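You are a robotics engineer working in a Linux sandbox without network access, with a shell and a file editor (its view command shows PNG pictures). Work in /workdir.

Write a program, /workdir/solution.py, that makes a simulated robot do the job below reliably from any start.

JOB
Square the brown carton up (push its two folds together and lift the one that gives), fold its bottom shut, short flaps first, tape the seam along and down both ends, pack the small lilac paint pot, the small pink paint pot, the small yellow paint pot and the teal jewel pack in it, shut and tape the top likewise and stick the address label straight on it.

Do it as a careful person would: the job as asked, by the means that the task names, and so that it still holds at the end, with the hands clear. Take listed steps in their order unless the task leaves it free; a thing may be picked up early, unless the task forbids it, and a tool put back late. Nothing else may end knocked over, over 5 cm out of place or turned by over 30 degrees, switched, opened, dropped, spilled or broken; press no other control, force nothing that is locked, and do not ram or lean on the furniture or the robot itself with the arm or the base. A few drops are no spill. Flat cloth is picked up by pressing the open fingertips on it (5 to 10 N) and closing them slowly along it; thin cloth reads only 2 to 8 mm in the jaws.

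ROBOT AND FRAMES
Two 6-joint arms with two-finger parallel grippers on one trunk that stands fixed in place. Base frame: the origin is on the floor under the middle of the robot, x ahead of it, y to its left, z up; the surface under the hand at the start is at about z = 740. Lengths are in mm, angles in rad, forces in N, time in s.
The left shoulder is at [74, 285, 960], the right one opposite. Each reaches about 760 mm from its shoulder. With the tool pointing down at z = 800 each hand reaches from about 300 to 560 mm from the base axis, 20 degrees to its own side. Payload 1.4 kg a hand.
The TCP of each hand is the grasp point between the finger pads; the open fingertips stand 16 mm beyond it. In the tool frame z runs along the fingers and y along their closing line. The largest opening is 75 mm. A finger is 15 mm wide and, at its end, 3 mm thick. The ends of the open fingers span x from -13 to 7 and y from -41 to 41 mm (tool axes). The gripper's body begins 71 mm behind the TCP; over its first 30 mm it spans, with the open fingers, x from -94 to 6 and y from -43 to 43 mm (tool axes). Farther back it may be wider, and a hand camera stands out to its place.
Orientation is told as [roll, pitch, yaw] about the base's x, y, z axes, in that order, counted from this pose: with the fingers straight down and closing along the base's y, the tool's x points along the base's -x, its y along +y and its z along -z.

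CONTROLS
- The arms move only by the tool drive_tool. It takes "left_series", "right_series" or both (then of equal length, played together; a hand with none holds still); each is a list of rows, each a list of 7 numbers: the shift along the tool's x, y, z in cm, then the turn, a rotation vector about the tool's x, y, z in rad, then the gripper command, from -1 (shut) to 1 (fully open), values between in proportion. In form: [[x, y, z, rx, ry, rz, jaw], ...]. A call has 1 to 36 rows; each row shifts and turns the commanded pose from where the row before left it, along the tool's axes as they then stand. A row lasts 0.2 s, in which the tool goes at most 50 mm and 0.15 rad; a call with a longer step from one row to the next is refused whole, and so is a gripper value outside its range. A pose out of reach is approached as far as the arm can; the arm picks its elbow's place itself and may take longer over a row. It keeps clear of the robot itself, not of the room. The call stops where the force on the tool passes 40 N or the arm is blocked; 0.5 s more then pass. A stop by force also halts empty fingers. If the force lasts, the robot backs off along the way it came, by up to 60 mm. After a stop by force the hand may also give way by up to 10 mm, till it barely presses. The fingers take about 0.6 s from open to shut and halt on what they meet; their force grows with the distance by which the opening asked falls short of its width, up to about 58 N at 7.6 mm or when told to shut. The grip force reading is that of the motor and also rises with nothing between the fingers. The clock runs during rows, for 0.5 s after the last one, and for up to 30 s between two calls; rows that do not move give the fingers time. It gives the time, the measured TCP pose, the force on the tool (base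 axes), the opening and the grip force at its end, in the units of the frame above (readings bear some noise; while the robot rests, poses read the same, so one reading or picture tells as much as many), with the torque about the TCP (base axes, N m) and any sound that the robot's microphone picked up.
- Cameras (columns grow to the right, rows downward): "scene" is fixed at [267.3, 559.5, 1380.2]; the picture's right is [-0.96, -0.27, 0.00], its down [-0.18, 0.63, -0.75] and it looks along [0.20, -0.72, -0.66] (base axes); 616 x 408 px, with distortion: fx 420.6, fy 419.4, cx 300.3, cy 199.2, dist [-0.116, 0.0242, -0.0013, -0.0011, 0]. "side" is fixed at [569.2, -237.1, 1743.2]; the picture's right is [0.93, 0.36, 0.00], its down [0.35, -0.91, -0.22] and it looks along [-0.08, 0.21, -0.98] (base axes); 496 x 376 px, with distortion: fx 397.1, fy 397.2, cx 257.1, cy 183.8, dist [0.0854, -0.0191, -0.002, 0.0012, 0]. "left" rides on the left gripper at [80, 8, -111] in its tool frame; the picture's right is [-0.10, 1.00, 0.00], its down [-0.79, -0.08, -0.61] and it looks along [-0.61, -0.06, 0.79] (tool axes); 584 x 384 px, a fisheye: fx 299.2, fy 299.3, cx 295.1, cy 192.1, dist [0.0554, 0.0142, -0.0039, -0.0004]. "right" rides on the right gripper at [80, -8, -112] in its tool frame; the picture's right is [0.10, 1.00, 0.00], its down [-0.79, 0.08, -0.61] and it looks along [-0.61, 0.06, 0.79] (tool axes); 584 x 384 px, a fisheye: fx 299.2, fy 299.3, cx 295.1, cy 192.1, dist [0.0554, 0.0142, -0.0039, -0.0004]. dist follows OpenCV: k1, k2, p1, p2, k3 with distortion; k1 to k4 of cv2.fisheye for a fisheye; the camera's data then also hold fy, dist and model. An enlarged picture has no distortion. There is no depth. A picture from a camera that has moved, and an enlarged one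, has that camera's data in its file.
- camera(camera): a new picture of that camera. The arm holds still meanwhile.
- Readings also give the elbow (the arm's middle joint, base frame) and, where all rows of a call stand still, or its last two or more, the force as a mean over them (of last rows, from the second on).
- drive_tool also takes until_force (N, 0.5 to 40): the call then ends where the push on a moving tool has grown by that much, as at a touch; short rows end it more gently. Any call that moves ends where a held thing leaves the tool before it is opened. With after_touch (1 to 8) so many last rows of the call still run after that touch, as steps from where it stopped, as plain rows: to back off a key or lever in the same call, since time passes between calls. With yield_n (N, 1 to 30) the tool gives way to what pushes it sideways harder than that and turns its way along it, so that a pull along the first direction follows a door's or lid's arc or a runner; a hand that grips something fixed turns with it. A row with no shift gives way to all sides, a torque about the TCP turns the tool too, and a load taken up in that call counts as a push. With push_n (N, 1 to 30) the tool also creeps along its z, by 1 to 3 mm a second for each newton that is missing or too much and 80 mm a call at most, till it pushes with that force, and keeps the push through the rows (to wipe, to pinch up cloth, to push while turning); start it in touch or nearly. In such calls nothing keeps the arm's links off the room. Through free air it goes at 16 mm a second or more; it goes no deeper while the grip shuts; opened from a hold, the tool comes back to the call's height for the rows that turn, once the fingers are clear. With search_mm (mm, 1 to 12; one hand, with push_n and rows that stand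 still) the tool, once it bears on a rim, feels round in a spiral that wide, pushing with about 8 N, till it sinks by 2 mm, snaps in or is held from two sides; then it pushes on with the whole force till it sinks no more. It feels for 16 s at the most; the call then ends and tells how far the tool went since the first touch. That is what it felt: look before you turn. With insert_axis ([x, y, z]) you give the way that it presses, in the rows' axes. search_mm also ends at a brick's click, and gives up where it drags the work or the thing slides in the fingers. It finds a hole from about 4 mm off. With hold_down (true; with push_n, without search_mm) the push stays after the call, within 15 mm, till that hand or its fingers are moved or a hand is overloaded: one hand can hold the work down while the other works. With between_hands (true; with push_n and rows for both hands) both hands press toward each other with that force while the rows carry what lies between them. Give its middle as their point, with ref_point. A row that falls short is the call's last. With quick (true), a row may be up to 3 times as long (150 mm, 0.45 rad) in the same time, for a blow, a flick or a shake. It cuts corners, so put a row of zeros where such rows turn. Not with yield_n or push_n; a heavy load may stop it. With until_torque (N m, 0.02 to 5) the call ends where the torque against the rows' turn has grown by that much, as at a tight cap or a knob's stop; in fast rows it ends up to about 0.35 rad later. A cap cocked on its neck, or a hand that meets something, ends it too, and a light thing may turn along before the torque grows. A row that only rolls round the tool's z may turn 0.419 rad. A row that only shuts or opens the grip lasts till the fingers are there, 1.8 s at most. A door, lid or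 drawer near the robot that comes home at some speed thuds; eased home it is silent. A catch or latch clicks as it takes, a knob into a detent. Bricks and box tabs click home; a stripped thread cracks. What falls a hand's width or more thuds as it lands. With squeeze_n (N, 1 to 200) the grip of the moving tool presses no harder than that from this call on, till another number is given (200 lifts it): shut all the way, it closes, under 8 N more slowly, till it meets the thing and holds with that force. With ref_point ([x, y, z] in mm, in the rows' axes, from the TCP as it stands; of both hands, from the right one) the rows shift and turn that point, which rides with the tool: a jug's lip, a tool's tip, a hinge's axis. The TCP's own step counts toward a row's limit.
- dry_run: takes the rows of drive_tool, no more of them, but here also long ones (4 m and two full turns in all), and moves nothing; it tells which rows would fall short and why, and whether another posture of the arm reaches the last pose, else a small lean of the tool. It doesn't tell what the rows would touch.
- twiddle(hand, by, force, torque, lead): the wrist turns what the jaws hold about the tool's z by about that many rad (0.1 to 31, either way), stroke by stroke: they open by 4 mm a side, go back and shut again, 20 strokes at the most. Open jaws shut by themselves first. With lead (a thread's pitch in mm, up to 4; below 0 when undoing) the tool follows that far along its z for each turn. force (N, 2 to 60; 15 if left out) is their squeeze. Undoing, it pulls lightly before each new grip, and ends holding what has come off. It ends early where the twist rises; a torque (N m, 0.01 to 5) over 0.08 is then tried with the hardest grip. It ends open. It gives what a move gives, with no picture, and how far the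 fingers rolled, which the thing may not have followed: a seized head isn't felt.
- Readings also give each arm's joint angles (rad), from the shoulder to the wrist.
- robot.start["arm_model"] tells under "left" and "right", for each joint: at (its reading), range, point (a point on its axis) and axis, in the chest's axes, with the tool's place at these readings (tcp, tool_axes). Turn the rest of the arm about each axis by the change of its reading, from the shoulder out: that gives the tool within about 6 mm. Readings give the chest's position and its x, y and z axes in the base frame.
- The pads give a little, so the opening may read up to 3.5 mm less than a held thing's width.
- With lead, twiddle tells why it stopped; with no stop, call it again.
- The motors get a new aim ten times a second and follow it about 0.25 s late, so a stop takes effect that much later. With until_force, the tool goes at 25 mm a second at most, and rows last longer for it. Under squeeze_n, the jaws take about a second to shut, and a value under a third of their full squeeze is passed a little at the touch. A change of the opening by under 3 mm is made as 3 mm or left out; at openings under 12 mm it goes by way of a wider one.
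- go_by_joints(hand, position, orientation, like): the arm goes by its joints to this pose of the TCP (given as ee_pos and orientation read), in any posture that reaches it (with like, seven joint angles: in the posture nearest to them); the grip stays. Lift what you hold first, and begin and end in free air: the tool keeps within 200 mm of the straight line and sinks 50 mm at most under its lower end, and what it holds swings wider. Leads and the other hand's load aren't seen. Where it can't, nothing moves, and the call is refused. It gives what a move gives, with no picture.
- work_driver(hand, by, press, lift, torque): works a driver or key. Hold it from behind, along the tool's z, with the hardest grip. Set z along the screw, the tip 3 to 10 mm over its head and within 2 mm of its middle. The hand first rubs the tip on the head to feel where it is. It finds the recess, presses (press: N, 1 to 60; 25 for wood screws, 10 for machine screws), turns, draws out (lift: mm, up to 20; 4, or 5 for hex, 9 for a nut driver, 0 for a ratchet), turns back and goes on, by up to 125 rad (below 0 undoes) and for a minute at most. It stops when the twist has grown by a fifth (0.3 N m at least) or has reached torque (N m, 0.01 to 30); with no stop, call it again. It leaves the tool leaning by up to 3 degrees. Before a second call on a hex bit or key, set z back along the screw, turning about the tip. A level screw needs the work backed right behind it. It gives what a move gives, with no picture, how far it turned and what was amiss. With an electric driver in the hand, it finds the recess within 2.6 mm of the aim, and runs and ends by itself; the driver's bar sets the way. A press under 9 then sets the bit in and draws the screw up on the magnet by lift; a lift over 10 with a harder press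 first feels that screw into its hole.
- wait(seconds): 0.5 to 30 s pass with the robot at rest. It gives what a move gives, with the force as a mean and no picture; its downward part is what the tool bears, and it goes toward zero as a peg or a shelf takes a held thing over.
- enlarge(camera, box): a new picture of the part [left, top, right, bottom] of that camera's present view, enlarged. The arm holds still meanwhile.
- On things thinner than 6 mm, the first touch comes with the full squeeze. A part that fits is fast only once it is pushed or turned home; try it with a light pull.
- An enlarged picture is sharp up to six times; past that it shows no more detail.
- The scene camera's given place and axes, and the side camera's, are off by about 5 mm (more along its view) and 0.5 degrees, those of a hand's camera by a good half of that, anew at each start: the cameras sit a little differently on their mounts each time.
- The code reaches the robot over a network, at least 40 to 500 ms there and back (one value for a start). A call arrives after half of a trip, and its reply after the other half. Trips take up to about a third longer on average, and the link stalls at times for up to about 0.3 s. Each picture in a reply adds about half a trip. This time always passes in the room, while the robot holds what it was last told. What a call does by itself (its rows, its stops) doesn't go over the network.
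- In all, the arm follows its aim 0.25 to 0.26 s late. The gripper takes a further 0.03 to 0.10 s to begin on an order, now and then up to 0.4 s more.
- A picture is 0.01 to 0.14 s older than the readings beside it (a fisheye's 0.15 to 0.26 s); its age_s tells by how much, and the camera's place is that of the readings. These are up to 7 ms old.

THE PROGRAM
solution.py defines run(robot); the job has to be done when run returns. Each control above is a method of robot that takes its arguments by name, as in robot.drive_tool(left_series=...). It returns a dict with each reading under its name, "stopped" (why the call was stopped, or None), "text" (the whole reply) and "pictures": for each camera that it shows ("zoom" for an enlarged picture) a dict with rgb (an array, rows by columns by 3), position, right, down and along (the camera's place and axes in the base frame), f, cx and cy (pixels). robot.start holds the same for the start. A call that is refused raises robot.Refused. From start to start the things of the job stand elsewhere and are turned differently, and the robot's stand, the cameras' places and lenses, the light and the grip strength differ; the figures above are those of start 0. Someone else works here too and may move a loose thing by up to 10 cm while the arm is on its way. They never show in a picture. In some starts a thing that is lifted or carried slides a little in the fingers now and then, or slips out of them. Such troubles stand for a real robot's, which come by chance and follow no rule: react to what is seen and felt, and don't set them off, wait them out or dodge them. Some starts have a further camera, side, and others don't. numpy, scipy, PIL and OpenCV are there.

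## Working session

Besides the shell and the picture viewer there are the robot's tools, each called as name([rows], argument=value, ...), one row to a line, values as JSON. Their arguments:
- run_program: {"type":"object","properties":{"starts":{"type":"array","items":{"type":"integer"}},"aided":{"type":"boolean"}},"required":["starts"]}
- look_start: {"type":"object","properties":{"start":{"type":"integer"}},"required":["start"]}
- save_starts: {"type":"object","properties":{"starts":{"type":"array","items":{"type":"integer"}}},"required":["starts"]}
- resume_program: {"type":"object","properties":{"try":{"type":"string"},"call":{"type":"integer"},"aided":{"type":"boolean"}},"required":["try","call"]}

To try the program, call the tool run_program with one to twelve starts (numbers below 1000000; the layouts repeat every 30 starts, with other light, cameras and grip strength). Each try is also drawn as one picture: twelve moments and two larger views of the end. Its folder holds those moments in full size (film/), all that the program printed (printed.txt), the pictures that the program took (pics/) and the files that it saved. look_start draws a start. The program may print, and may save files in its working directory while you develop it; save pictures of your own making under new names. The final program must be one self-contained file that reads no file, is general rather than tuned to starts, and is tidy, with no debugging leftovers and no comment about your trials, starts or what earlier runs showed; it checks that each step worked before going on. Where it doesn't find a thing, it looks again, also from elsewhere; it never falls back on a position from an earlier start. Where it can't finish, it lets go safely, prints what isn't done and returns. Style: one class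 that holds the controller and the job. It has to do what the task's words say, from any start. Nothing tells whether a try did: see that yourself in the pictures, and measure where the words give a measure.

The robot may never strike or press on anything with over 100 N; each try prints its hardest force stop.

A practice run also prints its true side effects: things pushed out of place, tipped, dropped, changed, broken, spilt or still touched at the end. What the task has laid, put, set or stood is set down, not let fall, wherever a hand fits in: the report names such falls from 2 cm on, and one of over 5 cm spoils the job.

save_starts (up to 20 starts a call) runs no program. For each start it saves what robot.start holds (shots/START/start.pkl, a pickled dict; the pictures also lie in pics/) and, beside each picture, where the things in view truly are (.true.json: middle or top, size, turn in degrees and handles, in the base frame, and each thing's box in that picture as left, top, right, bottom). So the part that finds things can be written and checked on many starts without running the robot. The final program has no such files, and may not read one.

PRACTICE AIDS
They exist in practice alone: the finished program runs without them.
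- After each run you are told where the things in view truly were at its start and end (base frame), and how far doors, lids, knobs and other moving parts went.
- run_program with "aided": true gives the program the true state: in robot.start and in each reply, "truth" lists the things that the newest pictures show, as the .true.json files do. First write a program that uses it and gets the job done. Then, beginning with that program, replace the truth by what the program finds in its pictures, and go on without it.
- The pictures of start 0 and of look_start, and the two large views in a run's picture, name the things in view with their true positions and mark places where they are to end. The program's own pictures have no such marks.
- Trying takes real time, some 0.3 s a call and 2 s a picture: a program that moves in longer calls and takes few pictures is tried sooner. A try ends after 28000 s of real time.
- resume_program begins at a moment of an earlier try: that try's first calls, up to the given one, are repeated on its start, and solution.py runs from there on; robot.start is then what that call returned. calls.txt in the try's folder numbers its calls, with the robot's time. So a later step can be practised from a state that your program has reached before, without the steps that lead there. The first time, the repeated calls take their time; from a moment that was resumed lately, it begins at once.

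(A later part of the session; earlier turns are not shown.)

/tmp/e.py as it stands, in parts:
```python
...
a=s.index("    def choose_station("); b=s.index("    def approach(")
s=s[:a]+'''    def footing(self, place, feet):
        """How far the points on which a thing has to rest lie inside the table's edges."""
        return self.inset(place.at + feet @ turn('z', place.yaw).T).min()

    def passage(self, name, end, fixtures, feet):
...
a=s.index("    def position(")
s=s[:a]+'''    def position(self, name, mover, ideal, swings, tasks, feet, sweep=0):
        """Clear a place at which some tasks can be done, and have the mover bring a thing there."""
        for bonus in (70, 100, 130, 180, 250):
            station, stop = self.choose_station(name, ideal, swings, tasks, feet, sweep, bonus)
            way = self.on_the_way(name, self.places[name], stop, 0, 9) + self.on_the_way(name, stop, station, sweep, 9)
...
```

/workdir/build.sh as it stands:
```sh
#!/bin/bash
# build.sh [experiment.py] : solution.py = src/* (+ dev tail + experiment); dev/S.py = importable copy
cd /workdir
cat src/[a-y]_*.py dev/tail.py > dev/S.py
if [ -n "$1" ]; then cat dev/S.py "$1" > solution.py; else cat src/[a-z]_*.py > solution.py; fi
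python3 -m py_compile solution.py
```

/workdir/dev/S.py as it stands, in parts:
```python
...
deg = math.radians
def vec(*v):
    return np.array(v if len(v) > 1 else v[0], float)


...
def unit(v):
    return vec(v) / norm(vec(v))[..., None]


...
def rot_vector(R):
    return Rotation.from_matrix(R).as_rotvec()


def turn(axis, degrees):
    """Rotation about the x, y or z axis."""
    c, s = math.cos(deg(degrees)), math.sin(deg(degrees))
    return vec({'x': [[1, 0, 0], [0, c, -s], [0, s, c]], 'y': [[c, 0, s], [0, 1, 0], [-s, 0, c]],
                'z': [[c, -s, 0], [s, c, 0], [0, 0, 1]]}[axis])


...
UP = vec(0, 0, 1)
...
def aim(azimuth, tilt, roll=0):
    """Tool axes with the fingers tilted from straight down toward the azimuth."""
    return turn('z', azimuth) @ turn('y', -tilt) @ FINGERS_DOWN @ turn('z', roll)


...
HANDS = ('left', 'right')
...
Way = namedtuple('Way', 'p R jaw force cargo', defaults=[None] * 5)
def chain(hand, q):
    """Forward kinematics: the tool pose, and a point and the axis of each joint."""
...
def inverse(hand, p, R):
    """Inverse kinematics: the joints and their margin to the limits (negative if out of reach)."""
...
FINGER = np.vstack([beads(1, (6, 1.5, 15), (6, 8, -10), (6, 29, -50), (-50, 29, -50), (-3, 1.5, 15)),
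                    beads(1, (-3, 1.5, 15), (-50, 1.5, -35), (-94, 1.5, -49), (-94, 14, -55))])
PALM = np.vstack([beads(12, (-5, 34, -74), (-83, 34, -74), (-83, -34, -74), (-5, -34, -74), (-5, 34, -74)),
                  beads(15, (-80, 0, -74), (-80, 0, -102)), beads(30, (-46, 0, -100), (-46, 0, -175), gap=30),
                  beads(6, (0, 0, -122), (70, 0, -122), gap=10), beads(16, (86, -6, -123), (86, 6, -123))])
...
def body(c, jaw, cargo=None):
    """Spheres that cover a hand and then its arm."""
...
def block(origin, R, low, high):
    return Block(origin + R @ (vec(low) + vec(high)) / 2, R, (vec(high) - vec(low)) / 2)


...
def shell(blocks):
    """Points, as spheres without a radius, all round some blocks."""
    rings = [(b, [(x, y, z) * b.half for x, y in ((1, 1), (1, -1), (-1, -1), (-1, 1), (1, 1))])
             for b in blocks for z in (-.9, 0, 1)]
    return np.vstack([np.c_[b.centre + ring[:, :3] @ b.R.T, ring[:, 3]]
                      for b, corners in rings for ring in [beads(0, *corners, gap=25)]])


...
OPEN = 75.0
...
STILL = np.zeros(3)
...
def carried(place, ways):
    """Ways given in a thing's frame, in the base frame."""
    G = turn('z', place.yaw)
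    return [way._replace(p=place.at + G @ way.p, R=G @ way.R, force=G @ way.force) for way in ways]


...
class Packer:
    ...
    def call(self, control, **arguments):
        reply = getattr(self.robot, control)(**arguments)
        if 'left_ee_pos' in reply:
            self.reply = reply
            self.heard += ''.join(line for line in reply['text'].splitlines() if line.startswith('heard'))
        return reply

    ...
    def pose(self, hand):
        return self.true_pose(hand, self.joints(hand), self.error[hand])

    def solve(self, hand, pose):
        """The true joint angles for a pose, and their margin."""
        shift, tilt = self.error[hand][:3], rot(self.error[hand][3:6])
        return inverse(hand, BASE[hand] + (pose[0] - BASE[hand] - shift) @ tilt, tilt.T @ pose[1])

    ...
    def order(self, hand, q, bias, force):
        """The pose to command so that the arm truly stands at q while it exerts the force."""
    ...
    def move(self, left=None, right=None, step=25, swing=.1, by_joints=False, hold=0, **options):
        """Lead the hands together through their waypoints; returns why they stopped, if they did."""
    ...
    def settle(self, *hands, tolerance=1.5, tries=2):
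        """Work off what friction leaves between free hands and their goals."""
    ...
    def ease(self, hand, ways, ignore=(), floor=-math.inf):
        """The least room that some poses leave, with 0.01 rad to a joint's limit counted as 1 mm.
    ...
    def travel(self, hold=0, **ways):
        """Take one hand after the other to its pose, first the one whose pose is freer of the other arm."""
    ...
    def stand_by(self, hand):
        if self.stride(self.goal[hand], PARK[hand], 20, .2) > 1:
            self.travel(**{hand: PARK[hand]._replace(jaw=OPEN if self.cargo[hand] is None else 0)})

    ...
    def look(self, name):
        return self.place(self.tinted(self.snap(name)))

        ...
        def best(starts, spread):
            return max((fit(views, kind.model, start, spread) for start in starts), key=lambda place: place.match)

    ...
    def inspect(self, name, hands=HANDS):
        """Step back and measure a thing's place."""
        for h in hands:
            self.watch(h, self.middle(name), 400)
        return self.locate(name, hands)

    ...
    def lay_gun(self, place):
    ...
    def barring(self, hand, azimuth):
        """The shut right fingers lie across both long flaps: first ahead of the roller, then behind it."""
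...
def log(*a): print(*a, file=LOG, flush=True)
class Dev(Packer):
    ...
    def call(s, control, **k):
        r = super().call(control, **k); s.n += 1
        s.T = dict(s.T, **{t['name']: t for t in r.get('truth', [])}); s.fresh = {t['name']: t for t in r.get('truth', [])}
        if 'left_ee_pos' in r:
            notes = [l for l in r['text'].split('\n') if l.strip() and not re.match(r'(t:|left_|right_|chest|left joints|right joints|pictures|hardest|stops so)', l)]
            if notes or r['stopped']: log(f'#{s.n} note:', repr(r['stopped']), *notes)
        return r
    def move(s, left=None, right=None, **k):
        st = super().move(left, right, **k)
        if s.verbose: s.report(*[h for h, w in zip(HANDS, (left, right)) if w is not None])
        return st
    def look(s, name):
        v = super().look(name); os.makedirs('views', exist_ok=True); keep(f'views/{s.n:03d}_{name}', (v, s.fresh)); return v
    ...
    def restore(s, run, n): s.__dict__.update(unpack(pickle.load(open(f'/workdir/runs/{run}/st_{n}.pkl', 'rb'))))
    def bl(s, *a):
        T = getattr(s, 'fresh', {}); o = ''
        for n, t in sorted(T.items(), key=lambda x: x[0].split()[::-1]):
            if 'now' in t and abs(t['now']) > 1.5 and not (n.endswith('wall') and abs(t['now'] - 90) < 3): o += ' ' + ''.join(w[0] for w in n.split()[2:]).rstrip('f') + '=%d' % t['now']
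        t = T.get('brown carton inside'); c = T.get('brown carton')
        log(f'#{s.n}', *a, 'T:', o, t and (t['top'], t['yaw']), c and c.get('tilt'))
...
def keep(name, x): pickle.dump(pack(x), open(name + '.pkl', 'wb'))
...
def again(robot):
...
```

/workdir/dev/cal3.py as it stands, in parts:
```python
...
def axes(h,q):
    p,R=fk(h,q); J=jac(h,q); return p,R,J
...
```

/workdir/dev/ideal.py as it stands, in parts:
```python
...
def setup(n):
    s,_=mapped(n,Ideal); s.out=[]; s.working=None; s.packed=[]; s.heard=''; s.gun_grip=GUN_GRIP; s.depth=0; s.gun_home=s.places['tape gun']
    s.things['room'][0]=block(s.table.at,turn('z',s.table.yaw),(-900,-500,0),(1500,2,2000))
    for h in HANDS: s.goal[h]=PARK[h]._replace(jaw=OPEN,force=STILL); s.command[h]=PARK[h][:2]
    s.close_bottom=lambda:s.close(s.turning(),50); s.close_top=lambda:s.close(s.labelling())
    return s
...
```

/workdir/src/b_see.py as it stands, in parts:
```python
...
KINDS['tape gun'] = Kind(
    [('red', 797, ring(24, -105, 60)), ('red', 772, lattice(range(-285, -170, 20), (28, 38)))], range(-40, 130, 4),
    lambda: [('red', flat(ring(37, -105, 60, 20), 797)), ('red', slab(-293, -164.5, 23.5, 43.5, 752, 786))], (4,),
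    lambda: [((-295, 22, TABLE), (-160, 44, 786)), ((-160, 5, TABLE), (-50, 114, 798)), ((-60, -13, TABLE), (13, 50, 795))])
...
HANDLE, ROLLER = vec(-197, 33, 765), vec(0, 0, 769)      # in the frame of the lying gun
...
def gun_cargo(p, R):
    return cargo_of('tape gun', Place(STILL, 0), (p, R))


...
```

View /workdir/v/a.png

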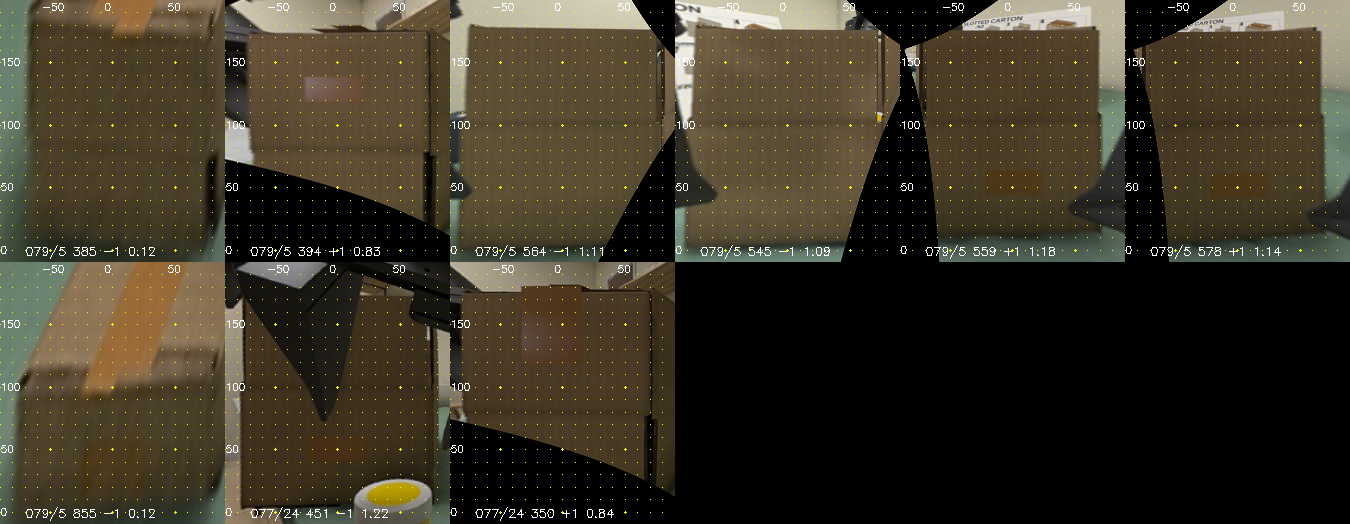

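```bash
cd /workdir
sed -i "s/flat(ring(37, -105, 60, 20), 797)/flat(ring(37, -105, 60, 20), 794)/; s/('red', 797, ring(24, -105, 60))/('red', 795, ring(24, -105, 60))/" src/b_see.py
cat > x/tp.py <<'E'
def mk(s, side):
    c = s.places['carton']; top, (grip, axes) = c.shape[0] + 1.7, s.gun_grip; cargo = gun_cargo(grip, axes)
    def roller(x, z, tilt, ahead=0, down=0):
        G = turn('y', tilt) @ vec([0, -1, 0], [0, 0, 1], [-1, 0, 0])
        return carried(c, [Way(vec(x, side, top + z) + G @ (grip - ROLLER), G @ axes, 0, vec(ahead, 0, -down), cargo)])[0]
    def go(*pts, step=5, hold=0, pic=False):
        s.heard = ''; st = s.move(left=[roller(*p) for p in pts], step=step, hold=hold)
        if pic: s.call('camera', camera='scene')
        p, R = s.pose('left'); G = turn('z', c.yaw); A = G.T @ R @ axes.T
        log(f'#{s.n}', pts[-1], 'at', ((p + R @ s.contact['left'] - c.at - top * UP) @ G).round(), 'lean %.0f' % math.degrees(math.atan2(-A[0, 0], -A[2, 0])), 'F', (vec(s.reply['left_ft_force']) @ G).round(), s.heard, st or '')
        if pic: s.bl()
    return roller, go
def walls_seen(s):
    c = s.places['carton']; G = turn('z', c.yaw); z = c.shape[0] - 25
    for sgn in (-1, 1):
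        P = c.at + G @ vec(sgn * 114, 0, z); best = []
        for hand in HANDS:
            for az in range(-120, 121, 15):
                for tilt in (20, 40, 60):
                    for off in (-40, -20, 0, 20, 40):
                        R = aim(az, tilt); o, A = s.mount[hand]; d = R @ A @ unit(vec(math.tan(deg(off)), -.25, 1)); w = Way(P - 250 * d - R @ o, R, OPEN)
                        sc = -sgn * d @ G[:, 0]
                        if sc > .25 and s.solve(hand, w)[1] > .1: best.append((sc, hand, w))
        for sc, hand, w in sorted(best, key=lambda b: -b[0]):
            if s.ease(hand, [w]) > 14:
                s.travel(hold=5, **{hand: w}); s.look(hand); log('wall', sgn, hand, '%.2f' % sc, s.n); s.stand_by(hand); break
E
cat > x/e8.py <<'E'
def run(robot):
    s = again(robot); roller, go = mk(s, -12); c = s.places['carton']; right = lambda k, **o: s.move(right=carried(c, s.barring('right', 73)[k]), **o)
    go((-150, 21, 0), (-140, -66, 0), step=18); s.settle('left')
    go((-126, -66, 0, 6.5), hold=4)
    for z in range(-60, 7, 6): go((-126, z, 0, 6.5), pic=z in (-12, 6))
    go((-127, 2, 0, 1)); go((-125, 14, 3, .5), (-106, 16, 8, .5), step=6, hold=2); go((-106, 12, 10, .5, 4)); go((-104, 12, 10, .5, 10))
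    for x in range(-96, -49, 8): go((x, 12, 10, .5, 12))
    right(3, step=15); go((92, 12, 10, .5, 12), step=8); right(4, step=12, hold=1)
    go((102, 12, 42, .5, 10)); go((108, 12, 44, .5, 8)); go((118, 12, 48, .5, 1.5)); go((132, 4, 52), (132, -6, 54), hold=2)
    go((125, -6, 54, -6.5), hold=2, pic=True)
    for z in range(-12, -80, -6): go((125, z, 56, -6.5))
    for t in (48, 42, 36, 30, 24): go((125 + max(0, 40 - t) * .45, -78, t, -6.5), hold=1, pic=t == 24)
    go((137, -72, 30), (160, -55, 35), (150, 41, 25), step=10); right(5, step=15)
    s.stand_by('right'); s.lay_gun(s.gun_rest); s.inspect('carton'); walls_seen(s)
E
cat x/tp.py x/e8.py > x/e7.py; ./build.sh x/e7.py; sed -n 1,60p src/f_plan.py
```

```text
    # ------------------------------------------------------------ planning
    # A recipe gives, for a hand and a style, some legs: lists of ways in the frame of the thing worked on.
    # A task holds a recipe and the styles to choose from for each hand that takes part.

    def styled(self, hand, place, recipe, styles, ignore, floor=-math.inf):
        """The legs of the first style that leaves a hand ample room, or else of the best, and that room."""
        best = None
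        for style in styles:
            legs = [carried(place, leg) for leg in recipe(hand, *style)]
            value = self.ease(hand, sum(legs, []), ignore, floor)
            if value > floor:
                best, floor = legs, value
            if floor >= AMPLE:
                break
        return best, floor

    def rehearse(self, name, place, tasks, ignore=(), floor=-math.inf):
        """The least room that some tasks leave with the thing at that place, and the spheres that the arms pass."""
        least, passed = math.inf, [NOTHING]
        for task in tasks:
            for h, (recipe, styles) in task.items():
                legs, value = self.styled(h, place, recipe, styles, (name, 'table', *HANDS, *ignore), floor)
                if legs is None:
                    return floor, None
                least = min(least, value)
                passed += [self.spheres(h, self.solve(h, way)[0], way) for way in sum(legs, [])]
        return least, np.vstack(passed)

    @staticmethod
    def on_the_way(name, start, end, sweep, count=5):
        """The blocks of a thing at some places between two; at the last it also sweeps so far ahead."""
        change = np.r_[(end.at - start.at)[:2], end.yaw - start.yaw, np.zeros(len(start.shape))]
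        way = [blocks_of(name, nudged(start, change * share)) for share in np.linspace(0, 1, count + int(abs(change[2]) / 25))]
        return way[:-1] + [way[-1] + blocks_of(name, end._replace(at=end.at + sweep * heading(end.yaw))) * (sweep > 0)]

    def in_the_way(self, passed, blocks):
        """Those of the goods that stand in the way of some spheres and blocks, the nearest first."""
        names = [name for name in GOODS if name in self.things and
                 min(room(passed, self.things[name]).min(), room(shell(self.things[name]), blocks).min(initial=99)) < 10]
        return sorted(names, key=lambda name: norm(self.middle(name) - BASE['right']))

    def footing(self, place, feet):
        """How far the points on which a thing has to rest lie inside the table's edges."""
        return self.inset(place.at + feet @ turn('z', place.yaw).T).min()

    def passage(self, name, end, fixtures, feet):
        """The room that a thing has on its way to a place, and its first stop: that place, or one clear of an obstacle."""
        def room_between(a, b):
            first, *rest = (room(shell(blocks), fixtures) for blocks in self.on_the_way(name, a, b, 0, 8))
            return AMPLE + 2 * (np.min(rest, 0) - np.minimum(first, 9)).min()

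        now = self.places[name]
        best = room_between(now, end), end
        for shift in np.vstack([ring(45, count=8), ring(85, count=8)]):
            stop = now._replace(at=now.at + vec(*shift, 0))
            if best[0] < AMPLE - 6 and self.footing(stop, feet) > -10 and room_between(now, stop) > AMPLE - 2:
                best = max(best, (min(AMPLE, room_between(stop, end)) - 4, stop), key=lambda way: way[0])
        return best

    def choose_station(self, name, ideal, swings, tasks, feet, sweep, bonus, reach=150):
```

resume_program(try="081_start24", call=293, aided=true)

```text
start 24: the program ran to its end; ended at 616 s after 75 calls; force stops 0; side effects: none; picture: runs/088_start24/film.png
truly, at the start (base frame, mm): brown carton middle [411.0, 33.0, 742.0], turned -72.0 degrees; small lilac paint pot middle [312.0, -321.0, 759.0], turned 157.0 degrees; brown carton inside top [368.0, 19.0, 818.0], turned -72.0 degrees; small pink paint pot middle [469.0, -315.0, 759.0], turned -79.0 degrees; small yellow paint pot middle [297.0, -185.0, 759.0], turned -104.0 degrees; teal jewel pack middle [377.0, -411.0, 753.0], turned 26.0 degrees; address label middle [601.0, -312.0, 815.0], turned -96.0 degrees; brown carton left bottom flap middle [319.0, 39.0, 748.0], turned to 0.0 degrees (shut 90.0, open 0.0); brown carton front bottom flap middle [326.0, 5.0, 742.0], turned to 0.0 degrees (shut 90.0, open 0.0); brown carton left wall middle [400.0, 66.0, 748.0], turned to 2.0 degrees (shut 90.0, open 0.0); brown carton back bottom flap middle [374.0, -138.0, 751.0], turned to 0.0 degrees (shut 90.0, open 0.0); brown carton right bottom flap middle [388.0, -170.0, 744.0], turned to -0.0 degrees (shut 90.0, open 0.0); brown carton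 back wall middle [458.0, -110.0, 751.0], turned to 178.0 degrees (shut 90.0, open 0.0); brown carton left top flap middle [480.0, 93.0, 748.0], turned to 0.0 degrees (shut 90.0, open 0.0); brown carton front top flap middle [495.0, 61.0, 742.0], turned to 0.0 degrees (shut 90.0, open 0.0); label feeder middle [627.0, -314.0, 777.0], turned -96.0 degrees
truly, at the end (base frame, mm): brown carton middle [375.0, 71.0, 866.0], turned -156.0 degrees; small lilac paint pot middle [312.0, -321.0, 759.0], turned 157.0 degrees; brown carton inside top [406.0, 0.0, 911.0], turned -156.0 degrees; small pink paint pot middle [469.0, -315.0, 759.0], turned -79.0 degrees; small yellow paint pot middle [297.0, -185.0, 759.0], turned -104.0 degrees; teal jewel pack middle [377.0, -411.0, 753.0], turned 26.0 degrees; address label middle [601.0, -312.0, 815.0], turned -96.0 degrees; red tape gun middle [348.0, 297.0, 769.0], turned 70.0 degrees; brown carton front bottom flap middle [390.0, 36.0, 917.0], turned to 90.5 degrees (shut 90.0, open 0.0); brown carton right wall middle [302.0, -46.0, 866.0], turned to 88.2 degrees (shut 90.0, open 0.0); brown carton front top flap middle [375.0, 69.0, 778.0], turned to 2.1 degrees (shut 90.0, open 0.0); brown carton right bottom flap middle [337.0, -32.0, 912.0], turned to 92.4 degrees (shut 90.0, open 0.0); brown carton back wall middle [433.0, -72.0, 866.0], turned to 91.8 degrees (shut 90.0, open 0.0); brown carton left bottom flap middle [471.0, 31.0, 910.0], turned to 95.0 degrees (shut 90.0, open 0.0); brown carton back bottom flap middle [418.0, -37.0, 917.0], turned to 90.3 degrees (shut 90.0, open 0.0); brown carton right top flap middle [302.0, -46.0, 782.0], turned to 0.0 degrees (shut 90.0, open 0.0)
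truly, parts that move: brown carton left bottom flap turns from 90 (shut) to 0 (open) degrees: 0 at the start, 0 to 95 on the way, 95 at the end; brown carton front bottom flap turns from 90 (shut) to 0 (open) degrees: 0 at the start, 0 to 90.5 on the way, 90.5 at the end; brown carton left wall turns from 90 (shut) to 0 (open) degrees: 2 at the start, 2 to 88.2 on the way, 88.2 at the end; brown carton back bottom flap turns from 90 (shut) to 0 (open) degrees: 0 at the start, 0 to 90.4 on the way, 90.3 at the end; brown carton right bottom flap turns from 90 (shut) to 0 (open) degrees: -0 at the start, -0 to 92.4 on the way, 92.4 at the end; brown carton back wall turns from 90 (shut) to 0 (open) degrees: 178 at the start, 91.8 to 178 on the way, 91.8 at the end; brown carton left top flap turns from 90 (shut) to 0 (open) degrees: 0 at the start, 0 to 1.1 on the way, 1.1 at the end; brown carton front top flap turns from 90 (shut) to 0 (open) degrees: 0 at the start, 0 to 2.3 on the way, 2.1 at the end
```

```bash
cd /workdir; grep -v "note: None heard" runs/088_start24/log.txt | cut -c1-150; cat runs/088_start24/printed.txt | tail
```

```text
resumed /workdir/runs/081_start24/log.txt 293
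#294 note: None left hand out of reach, approached as far as the arm can: row 6 (row 6: the arm would meet the other arm; short by 9.0 mm and 0.0 rad)
#294 (-140, -66, 0) at [-146.  -10.   -9.] lean -0 F [-2.  0. -1.]  ended early
#295 (-126, -66, 0, 6.5) at [-56. -65.  15.] lean -10 F [-2.  0.  2.]  
#296 (-126, -60, 0, 6.5) at [-53. -62.  15.] lean -10 F [-1. -1. -6.]  
#297 (-126, -54, 0, 6.5) at [-52. -56.  15.] lean -10 F [-1. -1. -6.]  
#298 (-126, -48, 0, 6.5) at [-52. -51.  14.] lean -10 F [-1.  0. -7.]  
#299 (-126, -42, 0, 6.5) at [-52. -45.  13.] lean -10 F [-0.  0. -7.]  
#300 (-126, -36, 0, 6.5) at [-52. -40.  13.] lean -9 F [-0.  0. -8.]  
#301 (-126, -30, 0, 6.5) at [-52. -40.  19.] lean -10 F [-1. -0. -8.]  
#302 (-126, -24, 0, 6.5) at [-52. -39.  25.] lean -10 F [-1.  1. -8.]  
#303 (-126, -18, 0, 6.5) at [-51. -39.  31.] lean -9 F [-1.  0. -8.]  
#305 (-126, -12, 0, 6.5) at [-51. -37.  37.] lean -10 F [-1. -0. -8.]  
#305 T:  bb=88 fb=90 lb=93 rb=92 ([407.0, -2.0, 911.0], -156.0) 90
#306 (-126, -6, 0, 6.5) at [-51. -36.  42.] lean -9 F [-0.  1. -8.]  
#307 (-126, 0, 0, 6.5) at [-50. -36.  49.] lean -10 F [-0. -0. -7.]  
#309 (-126, 6, 0, 6.5) at [-51. -35.  56.] lean -10 F [-0.  0. -8.]  
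#309 T:  bb=88 fb=90 lb=93 rb=92 ([407.0, -2.0, 911.0], -156.0) 90
#310 (-127, 2, 0, 1) at [-101.  -44.   48.] lean -3 F [ 1. -1. -2.]  
#311 (-106, 16, 8, 0.5) at [-97. -44.  56.] lean 7 F [-2.  4. -7.]  
#312 (-106, 12, 10, 0.5, 4) at [-99. -35.  28.] lean 10 F [-0. -1. -2.]  
#313 (-104, 12, 10, 0.5, 10) at [-105.  -23.    7.] lean 11 F [-1.  1.  1.] heard: rip 
#314 (-96, 12, 10, 0.5, 12) at [-103.  -24.    9.] lean 12 F [-2.  3.  1.]  
#315 (-88, 12, 10, 0.5, 12) at [-95. -25.   9.] lean 12 F [-2.  3.  1.]  
#316 (-80, 12, 10, 0.5, 12) at [-87. -24.   9.] lean 12 F [-3.  3.  1.] heard: rip 
#317 (-72, 12, 10, 0.5, 12) at [-79. -22.   9.] lean 12 F [-2.  2.  2.]  
#318 (-64, 12, 10, 0.5, 12) at [-73. -23.   9.] lean 12 F [-3.  3.  2.] heard: rip 
#319 (-56, 12, 10, 0.5, 12) at [-64. -22.   9.] lean 12 F [-3.  3.  1.]  
#321 (92, 12, 10, 0.5, 12) at [ 74. -31.  10.] lean 15 F [-4.  3.  0.] heard: rip, rip, rip, rip 
#323 (102, 12, 42, 0.5, 10) at [130. -46.  -5.] lean 38 F [-8.  4. -6.] heard: rip 
#324 (108, 12, 44, 0.5, 8) at [133. -49.   7.] lean 40 F [-7.  5. -5.]  
#325 (118, 12, 48, 0.5, 1.5) at [129. -48.  48.] lean 46 F [-10.   4.  -6.]  
#326 (132, -6, 54) at [135. -49.  42.] lean 53 F [-10.   4.  -6.]  
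#328 (125, -6, 54, -6.5) at [ 65. -28.  46.] lean 65 F [ 9. -5. -4.]  
#328 T:  bb=90 fb=90 lb=93 rb=92 ft=2 ([406.0, 0.0, 911.0], -156.0) 90
#329 (125, -12, 56, -6.5) at [ 67. -25.  55.] lean 65 F [-10.   5.  -4.]  
#330 (125, -18, 56, -6.5) at [ 65. -24.  49.] lean 66 F [ 1. -1. -2.]  
#331 (125, -24, 56, -6.5) at [ 65. -24.  46.] lean 65 F [ 1. -1. -0.]  
#332 (125, -30, 56, -6.5) at [ 66. -25.  40.] lean 65 F [-0. -1. -2.] heard: snap 
#333 (125, -36, 56, -6.5) at [ 66. -25.  35.] lean 65 F [ 0. -1. -2.]  
#334 (125, -42, 56, -6.5) at [ 65. -25.  29.] lean 65 F [ 1. -1. -2.]  
#335 (125, -48, 56, -6.5) at [ 65. -26.  23.] lean 65 F [ 1. -1. -2.]  
#336 (125, -54, 56, -6.5) at [ 64. -26.  22.] lean 66 F [ 1. -1. -1.]  
#337 (125, -60, 56, -6.5) at [ 62. -25.  22.] lean 67 F [-1.  0. -0.]  
#338 (125, -66, 56, -6.5) at [ 60. -26.  22.] lean 69 F [ 3. -2.  2.]  
#339 (125, -72, 56, -6.5) at [ 59. -27.  22.] lean 69 F [1. 0. 1.]  
#340 (125, -78, 56, -6.5) at [ 58. -27.  22.] lean 70 F [ 3. -0.  2.] heard: rip 
#341 (125.0, -78, 48, -6.5) at [ 43. -34.  21.] lean 67 F [ 7. -3.  2.] heard: rip 
#342 (125.0, -78, 42, -6.5) at [ 35. -35.  20.] lean 62 F [ 6. -3.  2.]  
#343 (126.8, -78, 36, -6.5) at [ 32. -37.  19.] lean 56 F [ 7. -3.  3.]  
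#344 (129.5, -78, 30, -6.5) at [ 28. -39.  17.] lean 49 F [ 6. -2.  5.]  
#346 (132.2, -78, 24, -6.5) at [ 25. -42.  15.] lean 42 F [ 5. -2.  7.] heard: rip 
#346 T:  bb=90 fb=90 lb=94 rb=92 ft=2 ([406.0, 0.0, 911.0], -156.0) 90
#347 (150, 41, 25) at [160. -40.  83.] lean 25 F [ 2. -1. -5.] heard: snap 
#349 t582 > lay_gun (414 472 70°)
#355 t595 > inspect carton
#361   saw carton (401 3 24°) [917.  92.  85.  90.  85.  76.] m0.78 err [-4.7  3.3] 0.3°
#361 T:  bb=90 fb=90 lb=95 rb=92 ft=2 ([406.0, 0.0, 911.0], -156.0) 90
wall -1 right 1.00 363
wall 1 left 0.58 366
```

```bash
cd /workdir; sed -n 60,118p src/f_plan.py; grep -n -E "^(FINGER|PALM|ARM|def body|def gripper|def apart|GAIN|FRICTION)" -A7 src/a_math.py | head -80; cat dev/ideal.py | head -70
```

```text
    def choose_station(self, name, ideal, swings, tasks, feet, sweep, bonus, reach=150):
        """A place near the ideal one at which a thing stands firm and the tasks can be done, and the first stop on the way."""
        now = self.places[name]
        fixtures = [CHEST] + [b for other, blocks in self.things.items() if other not in (name, *GOODS) for b in blocks]
        steps = np.arange(-reach, reach + 1, 25)
        wishes = [(math.hypot(x, y, 3 * swing), now._replace(at=ideal.at + vec(x, y, 0), yaw=ideal.yaw + swing))
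                  for x, y, swing in itertools.product(steps, steps, swings) if math.hypot(x, y) <= reach]
        if min(swings) - 8 < now.yaw - ideal.yaw < max(swings) + 8:
            wishes.append((math.hypot(norm(now.at - ideal.at), 3 * (now.yaw - ideal.yaw)) - bonus, now))
        best, least = None, 600
        for cost, place in sorted(wishes, key=lambda wish: wish[0]):
            floor = AMPLE - (least - cost) / 15
            value = min(AMPLE, self.footing(place, feet))
            if value > floor:
                way = self.on_the_way(name, now, place, sweep)
                value = min(value, room(shell(way[-1]), fixtures).min() + 5)
            if value > floor:
                left, passed = self.rehearse(name, place, tasks, GOODS, floor)
                value = min(value, left)
            if value > floor:
                left, stop = self.passage(name, place, fixtures, feet)
                cost += 15 * (AMPLE - min(value, left)) + 50 * len(self.in_the_way(passed, sum(way, [])))
                if cost < least:
                    best, least = (place, stop), cost
        if best is None:
            raise Trouble(f'there is no room on the table to work on the {name}')
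        return best

    def approach(self, name, task, ignore=()):
        """Take the hands to the start of a task and look again from there; returns each hand's legs."""
        for _ in range(4):
            place, plan = self.places[name], {}
            for h, (recipe, choice) in task.items():
                plan[h], value = self.styled(h, place, recipe, choice, (name, 'table', *HANDS, *ignore))
                if value < -15:
                    raise Trouble(f'the {h} hand cannot get at the {name}')
            for h in HANDS:
                if h not in task and self.cargo[h] is None:
                    self.stand_by(h)
            self.travel(hold=4, **{h: legs[0][0] for h, legs in plan.items()})
            now = self.track(self.pictures_of(self.middle(name)), name)
            if now is None:
                now = self.inspect(name, [h for h in HANDS if self.cargo[h] is None])
                if norm(now.at - place.at) < 8 and abs(now.yaw - place.yaw) < 4:
                    self.travel(**{h: legs[0][0] for h, legs in plan.items()})
            self.note(name, now)
            if norm(now.at - place.at) < 8 and abs(now.yaw - place.yaw) < 4:
                return self.moved_along(plan, place, now)
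        raise Trouble(f'the {name} does not stay put')

    @staticmethod
    def moved_along(plan, old, new):
        change = Place(new.at - turn('z', new.yaw - old.yaw) @ old.at, new.yaw - old.yaw)
        return {h: [carried(change, leg) for leg in legs] for h, legs in plan.items()}

    def follow(self, plan, leg, hands=HANDS, **options):
        """Play one leg of a plan."""
        return self.move(**{h: legs[leg] for h, legs in plan.items() if h in hands}, **options)

67:FINGERS_DOWN = np.diag([-1., 1, -1])
68-
69-
70-def aim(azimuth, tilt, roll=0):
71-    """Tool axes with the fingers tilted from straight down toward the azimuth."""
72-    return turn('z', azimuth) @ turn('y', -tilt) @ FINGERS_DOWN @ turn('z', roll)
73-
74-
--
87:GAIN = vec(80, 80, 80, 10, 10, 10)                      # servo stiffness, N m / rad
88:FRICTION = vec(.007, .016, .018, .015, .012, .009)      # rad by which a joint trails its aim
89-FLEX = np.radians([.03, .03, .03, .3, .3, .3])          # rad / N m that the readings miss
90-PLAY = deg(.22)                                         # backlash, taken up by the load
91-LINK_TO_TOOL = vec([[0, 0, 1], [0, 1, 0], [-1, 0, 0]])
92-Chain = namedtuple('Chain', 'p R origins axes')
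93-Way = namedtuple('Way', 'p R jaw force cargo', defaults=[None] * 5)
94-
95-
--
148:FINGER = np.vstack([beads(1, (6, 1.5, 15), (6, 8, -10), (6, 29, -50), (-50, 29, -50), (-3, 1.5, 15)),
149-                    beads(1, (-3, 1.5, 15), (-50, 1.5, -35), (-94, 1.5, -49), (-94, 14, -55))])
150:PALM = np.vstack([beads(12, (-5, 34, -74), (-83, 34, -74), (-83, -34, -74), (-5, -34, -74), (-5, 34, -74)),
151-                  beads(15, (-80, 0, -74), (-80, 0, -102)), beads(30, (-46, 0, -100), (-46, 0, -175), gap=30),
152-                  beads(6, (0, 0, -122), (70, 0, -122), gap=10), beads(16, (86, -6, -123), (86, 6, -123))])
153:ARM = vec([48] * 6 + [38] * 10 + [32] * 2)              # radii of spheres along the upper arm, the forearm and the wrist
154-
155-
156:def gripper(jaw, cargo=None):
157-    """Spheres that cover a hand with what it holds, in tool axes."""
158-    finger = FINGER + vec(0, jaw / 2, 0, 0)
159-    return np.vstack([finger, finger * vec(1, -1, 1, 1), PALM] + ([] if cargo is None else [cargo]))
160-
161-
162:def body(c, jaw, cargo=None):
163-    """Spheres that cover a hand and then its arm."""
164-    hand = gripper(jaw, cargo)
165-    o, axis = c.origins, np.cross(c.origins[4] - c.origins[3], c.axes[3]) / 74
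166-    share = np.arange(8)[:, None] / 7
167-    arm = np.vstack([o[1] + (o[2] - o[1]) * share[:6], o[2] + (o[3] - o[2]) * share,
168-                     (o[3] + o[4]) / 2 + axis * 20, o[4], o[4] + axis * 45, o[4] + axis * 70])
169-    return np.vstack([np.c_[c.p + hand[:, :3] @ c.R.T, hand[:, 3]], np.c_[arm, ARM]])
--
172:def apart(some, others):
173-    """How far two sets of spheres keep off each other."""
174-    return (spatial.distance.cdist(some[:, :3], others[:, :3]) - some[:, 3:] - others[:, 3]).min()
175-
176-
177-Block = namedtuple('Block', 'centre R half')
178-
179-
"""python3 ../dev/ideal.py [layouts] [-v] : the whole job with an ideal robot; reports reach and clearance problems"""
from see1 import *
import see1, io
def _fit(views,model,place,spread,reach=None):
    f=sys._getframe(1).f_code.co_name
    return place._replace(match=0 if f=='peel' else 1-.01*(len(place.shape)==6 and (place.shape[2]==5)+(place.shape[4]==5))-(len(place.shape)==2 and place.shape[0]!=0)*.1)
import S as SS
SS.fit=_fit
class Ideal(Dev):
    verbose=None; t=0
    def call(s,control,**k):
        s.t+=k.get('seconds',.3); s.reply=dict(s.reply,t=s.t); return s.reply
    def pose(s,h): return s.goal[h][:2]
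    def width(s,h): return s.goal[h].jaw or (21.8 if h=='left' else 43)
    def look(s,n): return make_view(n,s.robot.start['pictures'][n])
    def track(s,v,name): return s.places[name]._replace(doubt=None)
    def settle(s,*h,**k): s.t+=1.2
    def save(s,name=''): pass
    def play(s,plans,**k):
        st=[f.name for f in traceback.extract_stack() if f.filename.endswith('S.py') and f.name not in('move','g','_follow','follow','swing_to','attempt')]
        leg=[f.frame.f_locals['leg'] for f in __import__('inspect').stack(0) if f.function=='_follow']
        free='travel' in st or 'convey' in st; worst={}
        for steps in zip(*plans.values()):
            for h,(c,w,b) in zip(plans,steps): s.command[h],s.goal[h],s.bias[h]=c,w,b
            for h,(c,w,b) in zip(plans,steps):
                q,m=s.solve(h,w); names=['table','chest','shoulder','arm']+[n for n,bs in s.things.items() for _ in bs]; g=s.gaps(h,q,Way(),() if free else ('table',))
                qc=inverse(h,*c)[0]; cb=body(chain(h,qc),w.jaw); o=HANDS[h=='left']; ob=body(chain(o,inverse(o,*s.command[o])[0]),s.goal[o].jaw)
                for n,v in list(zip(names,g))+[('margin',100*m+2),('cmdchest',clearance(cb,CHEST).min()+8),('cmdarm',(spatial.distance.cdist(cb[:,:3],ob[:,:3])-cb[:,3:]-ob[:,3]).min())]:
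                    if v<0 and (free or n not in (s.working,'blank','carton') and not(n=='table' and s.cargo[h] is not None)) and v<worst.get((h,n),0): worst[h,n]=v
        worst={k:v for k,v in worst.items() if v<{'blank':-8,'arm':-17}.get(k[1],-3) or k[1] in('margin','cmdarm','cmdchest')}
        if worst: s.out.append(f' !{[n for n in st if n not in ("travel","approach","position")][-1]}{leg or ""} '+' '.join(f'{h[0]}:{n}{v:.0f}' for (h,n),v in worst.items()))
        s.t+=.2*len(next(iter(plans.values())))+.8; s.heard+='rip snap'; s.reply=dict(s.reply,t=s.t)
    def approach(s,name,*a,**k): s.working=name; return super().approach(name,*a,**k)
    def choose_station(s,name,*a,**k):
        t=time.process_time(); r=Packer.choose_station(s,name,*a,**k); f=[x.name for x in traceback.extract_stack() if x.name not in('g','position','set_up','choose_station')][-1]
        v=s.rehearse(name,r[0],a[2],GOODS)[0]
        if r[0] is not s.places[name] or v<8 or time.process_time()-t>4: s.out.append(f'{f[-5:]}{brief(r[0])}{min(v,14):.0f}'+('' if r[1] is r[0] else ' via'+brief(r[1]))+('' if r[0] is not s.places[name] else ' stay')+(f' cpu{time.process_time()-t:.0f}' if time.process_time()-t>4 else ''))
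        return r
    def stage(s,st):
        r=Packer.stage(s,st); s.out.append('%.1f'%r[0]) if r[0]<1 else 0; return r
    def tell_apart(s,st):
        s.forget('blank'); s.note('carton',st['carton']); [s.watch(h,s.middle('carton'),400) for h in HANDS]; return 'carton'
    def roller_lag(s): return STILL
    def feel_gun(s): s.hold_gun(vec(-199,33.7,759.5),aim(180,3))
    def relocate(s,name,*a): p=s.places[name]; r=super().relocate(name,*a); s.out.append('reloc '+name.split()[0]+'(%d %d>%d %d)'%(*p.at[:2],*s.places[name].at[:2])); return r
STEPS=[('erect',),('close_bottom',),('flip',),('pack',),('close_top',),('stick_label',),('return_gun',)]
def setup(n):
    s,_=mapped(n,Ideal); s.out=[]; s.working=None; s.packed=[]; s.heard=''; s.gun_grip=GUN_GRIP; s.depth=0; s.gun_home=s.places['tape gun']
    s.things['room'][0]=block(s.table.at,turn('z',s.table.yaw),(-900,-500,0),(1500,2,2000))
    for h in HANDS: s.goal[h]=PARK[h]._replace(jaw=OPEN,force=STILL); s.command[h]=PARK[h][:2]
    s.close_bottom=lambda:s.close(s.turning(),50); s.close_top=lambda:s.close(s.labelling())
    return s
def job(n):
    s=setup(n); t0=time.process_time()
    for step in STEPS:
        try: getattr(s,step[0])(*step[1:])
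        except Exception as e:
            s.out.append(f'FAILED {step[0]} {e!r} '+str([(f.name,f.lineno) for f in traceback.extract_tb(e.__traceback__) if f.name!='g'][-4:])); break
    return f'== {n}: sim {s.t:.0f} cpu {time.process_time()-t0:.0f}: '+'; '.join(k for k,_ in itertools.groupby(s.out)).replace(';   !','\n   !')
if __name__=='__main__':
    ns=[int(a) for a in sys.argv[1:] if a.isdigit()] or LAYS
    for r in pmap(job,ns): print(r)
```

```bash
cd /workdir/v; cat > tp8.py <<'E'
from ideal import *
exec(open('../x/tp.py').read())
s=setup(24); s.restore('081_start24',293); c=s.places['carton']; print(c[:3], s.gun_grip[0], np.degrees(rot_vector(s.gun_grip[1]@aim(180,0).T)))
nF=2*len(FINGER); nP=len(PALM)
def nm(i): return 'fing' if i<nF else 'palm%d'%(i-nF) if i<nF+nP else 'arm%d'%(i-nF-nP)
def cmd(h,w):
    q,m=s.solve(h,w); return body(chain(h,inverse(h,*s.order(h,q,np.zeros(6),w.force))[0]),0),m
def gap(a,b):
    D=spatial.distance.cdist(a[:,:3],b[:,:3])-a[:,3:]-b[:,3]; i,j=np.unravel_index(D.argmin(),D.shape); return '%.0f %s/%s'%(D.min(),nm(i),nm(j))
if __name__=='__main__':
  print('now',gap(body(chain('left',inverse('left',*s.command['left'])[0]),0),body(chain('right',inverse('right',*s.command['right'])[0]),0)))
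  for az in (73,68,64,81):
    legs=s.barring('right',az); b1,m1=cmd('right',carried(c,legs[2])[-1]); b2,m2=cmd('right',carried(c,legs[4])[-1]); print('az',az,'margins %.2f %.2f'%(m1,m2), 'ease',s.ease('right',carried(c,sum(legs,[])),('carton','table',*HANDS)))
    for side in (0,-12):
        roller,go=mk(s,side)
        print('  side',side,[gap(cmd('left',roller(*p))[0],b1) for p in ((-150,21,0),(-140,-66,0),(-126,-66,0,7),(-126,-10,0,7),(-104,12,10,.5,10),(-50,12,10,.5,12))])
        print('        ',[gap(cmd('left',roller(*p))[0],b2) for p in ((92,12,10,.5,12),(125,-6,54,-7),(125,-75,56,-7),(130,-75,25,-7))])
E
OMP_NUM_THREADS=1 python3 tp8.py
```

```text
Traceback (most recent call last):
  File "/workdir/v/tp8.py", line 1, in <module>
    from ideal import *
ModuleNotFoundError: No module named 'ideal'
```

```bash
cd /workdir/v; sed -i "1s/.*/import sys; sys.path.insert(0,'..\/dev')\nfrom ideal import */" tp8.py; OMP_NUM_THREADS=1 python3 tp8.py
```

```text
(array([402.3,   0.8,   0. ]), np.float64(25.741804032994636), array([917. ,  92.1,  88.4,  89.9,  85.4,  83.5])) [-205.9   33.6  757.8] [ 0.1 -1.2 -0.8]
now 117 fing/arm6
az 73 margins 0.22 0.21 ease 3.706154319411606
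  side 0 ['89 fing/arm6', '68 fing/arm8', '93 fing/arm9', '117 fing/arm7', '93 fing/arm9', '113 fing/arm11']
         ['170 fing/palm9', '256 palm35/fing', '240 fing/palm9', '172 fing/palm9']
  side -12 ['80 fing/arm6', '57 fing/arm8', '84 fing/arm9', '109 fing/arm7', '83 fing/arm9', '103 fing/arm11']
         ['166 fing/palm9', '249 palm35/fing', '238 fing/palm9', '170 fing/palm9']
az 68 margins 0.32 0.31 ease 6.187205017136624
  side 0 ['87 fing/arm6', '65 fing/arm8', '94 fing/arm9', '117 fing/arm7', '94 fing/arm10', '116 fing/arm11']
         ['179 fing/palm9', '261 palm35/fing', '249 fing/palm9', '181 fing/palm9']
  side -12 ['77 fing/arm6', '54 fing/arm8', '85 fing/arm9', '110 fing/arm7', '84 fing/arm10', '107 fing/arm11']
         ['175 fing/palm9', '254 palm35/fing', '244 palm35/fing', '179 fing/palm9']
az 64 margins 0.40 0.39 ease 12.684718024302125
  side 0 ['85 fing/arm6', '63 fing/arm8', '94 fing/arm9', '118 fing/arm7', '94 fing/arm10', '118 fing/arm11']
         ['186 fing/fing', '265 palm35/fing', '255 palm35/fing', '189 fing/palm9']
  side -12 ['76 fing/arm6', '52 fing/arm8', '86 fing/arm9', '111 fing/arm7', '84 fing/arm10', '109 fing/arm11']
         ['182 fing/palm9', '258 palm35/fing', '248 palm35/fing', '187 fing/palm9']
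az 81 margins 0.08 0.07 ease -196.694254545513
  side 0 ['93 fing/arm6', '69 fing/arm7', '89 fing/arm8', '114 fing/arm7', '89 fing/arm9', '103 fing/arm11']
         ['160 fing/palm9', '248 palm35/fing', '227 fing/palm9', '160 fing/palm9']
  side -12 ['83 fing/arm6', '57 fing/arm7', '79 fing/arm8', '106 fing/arm7', '78 fing/arm9', '92 fing/arm11']
         ['156 fing/palm9', '240 palm35/fing', '225 fing/palm9', '158 fing/palm9']
```

```bash
cd /workdir/v; cat > tp9.py <<'E'
from tp8 import *
def both(h,w,true=False):
    q,m=s.solve(h,w)
    if true: return body(chain(h,q),0,w.cargo)
    return body(chain(h,inverse(h,*s.order(h,q,np.zeros(6),w.force))[0]),0,w.cargo)
def gap(a,b):
    D=spatial.distance.cdist(a[:,:3],b[:,:3])-a[:,3:]-b[:,3]; i,j=np.unravel_index(D.argmin(),D.shape); return '%.0f %s'%(D.min(),nm(j))
if __name__=='__main__':
  print(s.goal['right'].p, s.goal['right'].force, s.command['right'][0], chain('right',s.solve('right',s.goal['right'])[0]).origins)
  for az in (73,64):
    w=carried(c,s.barring('right',az)[2])[-1]
    for true in (False,True):
      b1=both('right',w,true)
      for side in (0,-8,-12):
        roller,go=mk(s,side)
        print(az,'true' if true else 'cmd','side',side,[gap(both('left',roller(*p),true),b1) for p in ((-160,75,0),(-150,21,0),(-147,-9,0),(-145,-30,0),(-140,-57,0),(-126,-66,0,7),(-126,-10,0,7),(-104,12,10,.5,10),(-50,12,10,.5,12))])
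E
OMP_NUM_THREADS=1 python3 tp9.py; sed -n 1,8p ../runs/088_start24/calls.txt | cut -c1-200;  grep -E "^29[45]" ../runs/088_start24/calls.txt | cut -c1-300
```

```text
(array([402.3,   0.8,   0. ]), np.float64(25.741804032994636), array([917. ,  92.1,  88.4,  89.9,  85.4,  83.5])) [-205.9   33.6  757.8] [ 0.1 -1.2 -0.8]
[445.7  41.2 926.8] [  0.   0. -18.] [398.6  12.8 806.1] [[  60.  -300.   960. ]
 [  78.1 -291.5  960. ]
 [ 222.9 -223.5 1170. ]
 [ 379.6 -149.9  986.5]
 [ 445.7 -118.9  974.4]
 [ 445.7 -118.9  974.4]]
73 cmd side 0 ['32 arm9', '31 arm11', '35 arm11', '38 arm11', '41 arm12', '8 palm4', '37 arm10', '68 palm0', '47 palm4']
73 cmd side -8 ['24 arm9', '23 arm11', '27 arm11', '30 arm11', '34 arm11', '5 palm4', '30 arm10', '63 palm0', '40 palm4']
73 cmd side -12 ['20 arm9', '19 arm11', '23 arm11', '26 arm11', '30 arm11', '5 palm4', '26 arm10', '60 palm0', '37 palm4']
73 true side 0 ['58 arm5', '61 arm5', '69 arm5', '71 arm8', '71 arm8', '72 arm9', '72 arm9', '72 arm8', '28 palm3']
73 true side -8 ['50 arm5', '53 arm5', '61 arm5', '63 arm8', '63 arm8', '64 arm9', '64 arm9', '64 arm8', '24 palm3']
73 true side -12 ['46 arm5', '50 arm5', '58 arm5', '59 arm8', '59 arm8', '60 arm9', '60 arm9', '60 arm8', '23 palm3']
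64 cmd side 0 ['27 arm10', '23 arm11', '22 arm12', '25 arm12', '27 arm13', '1 palm4', '30 arm10', '52 palm0', '36 palm4']
64 cmd side -8 ['19 arm9', '15 arm11', '14 arm12', '17 arm12', '20 arm13', '2 palm5', '23 arm11', '46 palm0', '30 palm4']
64 cmd side -12 ['15 arm9', '11 arm11', '10 arm12', '13 arm12', '16 arm13', '4 palm5', '19 arm11', '44 palm0', '26 palm4']
64 true side 0 ['57 arm5', '61 arm5', '66 arm9', '65 arm9', '66 arm9', '66 arm10', '67 arm9', '67 arm9', '18 palm3']
64 true side -8 ['49 arm5', '53 arm5', '58 arm9', '57 arm9', '58 arm9', '58 arm10', '59 arm9', '59 arm9', '16 palm3']
64 true side -12 ['45 arm5', '50 arm5', '54 arm9', '53 arm9', '54 arm9', '54 arm10', '55 arm9', '55 arm9', '16 palm3']
1 0.8 s go_by_joints
2 1.6 s go_by_joints
3 4.8 s drive_tool
4 4.9 s camera
5 5.0 s camera
6 8.8 s drive_tool
7 8.9 s camera
8 9.0 s camera
294 494.3 s drive_tool
295 498.4 s drive_tool
```

```bash
cd /workdir/v; cat > tp10.py <<'E'
from tp9 import *
grip,axes=s.gun_grip
pts=shell([block(STILL,np.eye(3),(-295,-12,740),(12,113,798))]); BOX=np.c_[(pts[:,:3]-grip)@axes,pts[:,3]]
def g2(w,b): return gap(both('left',w),b)+'|'+gap(both('left',w._replace(cargo=BOX)),b)
w=carried(c,s.barring('right',73)[2])[-1]; b1=both('right',w)
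print('known: pass',[g2(mk(s,sd)[0](x,z,0),b1) for x,z,sd in ((-150,9,-22),(-145.6,-20,-6),(-140,-57,-8),(-147,-5,0))],g2(mk(s,0)[0](-126,-71,0,7),b1),g2(mk(s,-8)[0](-126,-57,0,6),b1))
print('known: fail',[g2(mk(s,sd)[0](x,z,0),b1) for x,z,sd in ((-147,-7,-27),(-146,-14,-12))])
roller=mk(s,-10)[0]
for t in (0,10,20):
    print(t,[g2(roller(x,z,t,f),b1) for x,z,f in ((-150,21,0),(-145,-20,0),(-140,-60,0),(-126,-60,7),(-126,-10,7))], '%.2f'%min(s.solve('left',roller(x,z,t))[1] for x,z in ((-150,21),(-140,-60))))
E
OMP_NUM_THREADS=1 python3 tp10.py | tail -5
```

```text
known: pass ['12 arm11|12 arm11', '31 arm11|32 arm11', '34 arm11|34 arm11', '34 arm11|35 arm11'] 8 palm3|9 palm4 18 palm4|19 palm4
known: fail ['8 arm11|9 arm11', '24 arm11|24 arm11']
0 ['21 arm11|22 arm11', '28 arm11|28 arm11', '32 arm11|33 arm11', '7 palm4|9 palm4', '28 arm10|24 arm12'] 0.61
10 ['23 arm11|23 arm11', '28 arm11|28 arm11', '32 arm12|32 arm12', '6 palm4|6 palm4', '20 arm10|12 arm12'] 0.62
20 ['28 arm11|29 arm11', '32 arm12|32 arm12', '34 arm12|35 arm12', '-2 palm4|0 palm4', '20 arm12|8 arm12'] 0.64
```

```bash
cd /workdir; cat > x/e8.py <<'E'
def dry(s, ways):
    now, rows, cmds = s.command['left'], [], []
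    for w in ways:
        q = s.solve('left', w)[0]; pose = s.order('left', q, np.zeros(6), w.force); p, R = now
        rows.append(np.r_[(pose[0] - p) @ R / 10, rot_vector(R.T @ pose[1]), -1].tolist()); now = pose; cmds.append(pose)
    return s.robot.dry_run(left_series=rows)['text'], cmds
def run(robot):
    s = again(robot); out = []
    for x, z, t, f in [(-160, 75, 0, 0), (-150, 21, 0, 0), (-145, -20, 0, 0), (-140, -60, 0, 0), (-160, -60, 0, 0), (-160, -20, 0, 0), (-150, 21, 12, 0), (-145, -20, 12, 0), (-140, -60, 12, 0),
                       (-145, -20, 24, 0), (-140, -60, 24, 0), (-126, -60, 0, 4), (-126, -60, 0, 7), (-126, -60, 0, 10), (-126, -10, 0, 7), (-126, -60, 12, 7), (-126, -10, 12, 7), (-104, 12, 10, .5), (-50, 12, 10, .5)]:
        down = 12 * (z == 12); pts = [mk(s, 40)[0](-160, 75, 0), mk(s, 40)[0](x, z, t, f, down)] + [mk(s, y)[0](x, z, t, f, down) for y in range(30, -71, -5)]
        text, cmds = dry(s, pts); out.append((x, z, t, f, text, cmds)); m = re.findall(r'row (\d+)', text)
        log(x, z, t, f, 'first bad side', m and 30 - 5 * (int(m[0]) - 3), text[:160].replace('\n', ' ') if len(out) < 3 else '')
    keep('dry', out)
E
cat x/tp.py x/e8.py > x/e7.py; ./build.sh x/e7.py
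```

```text
(no output)
```

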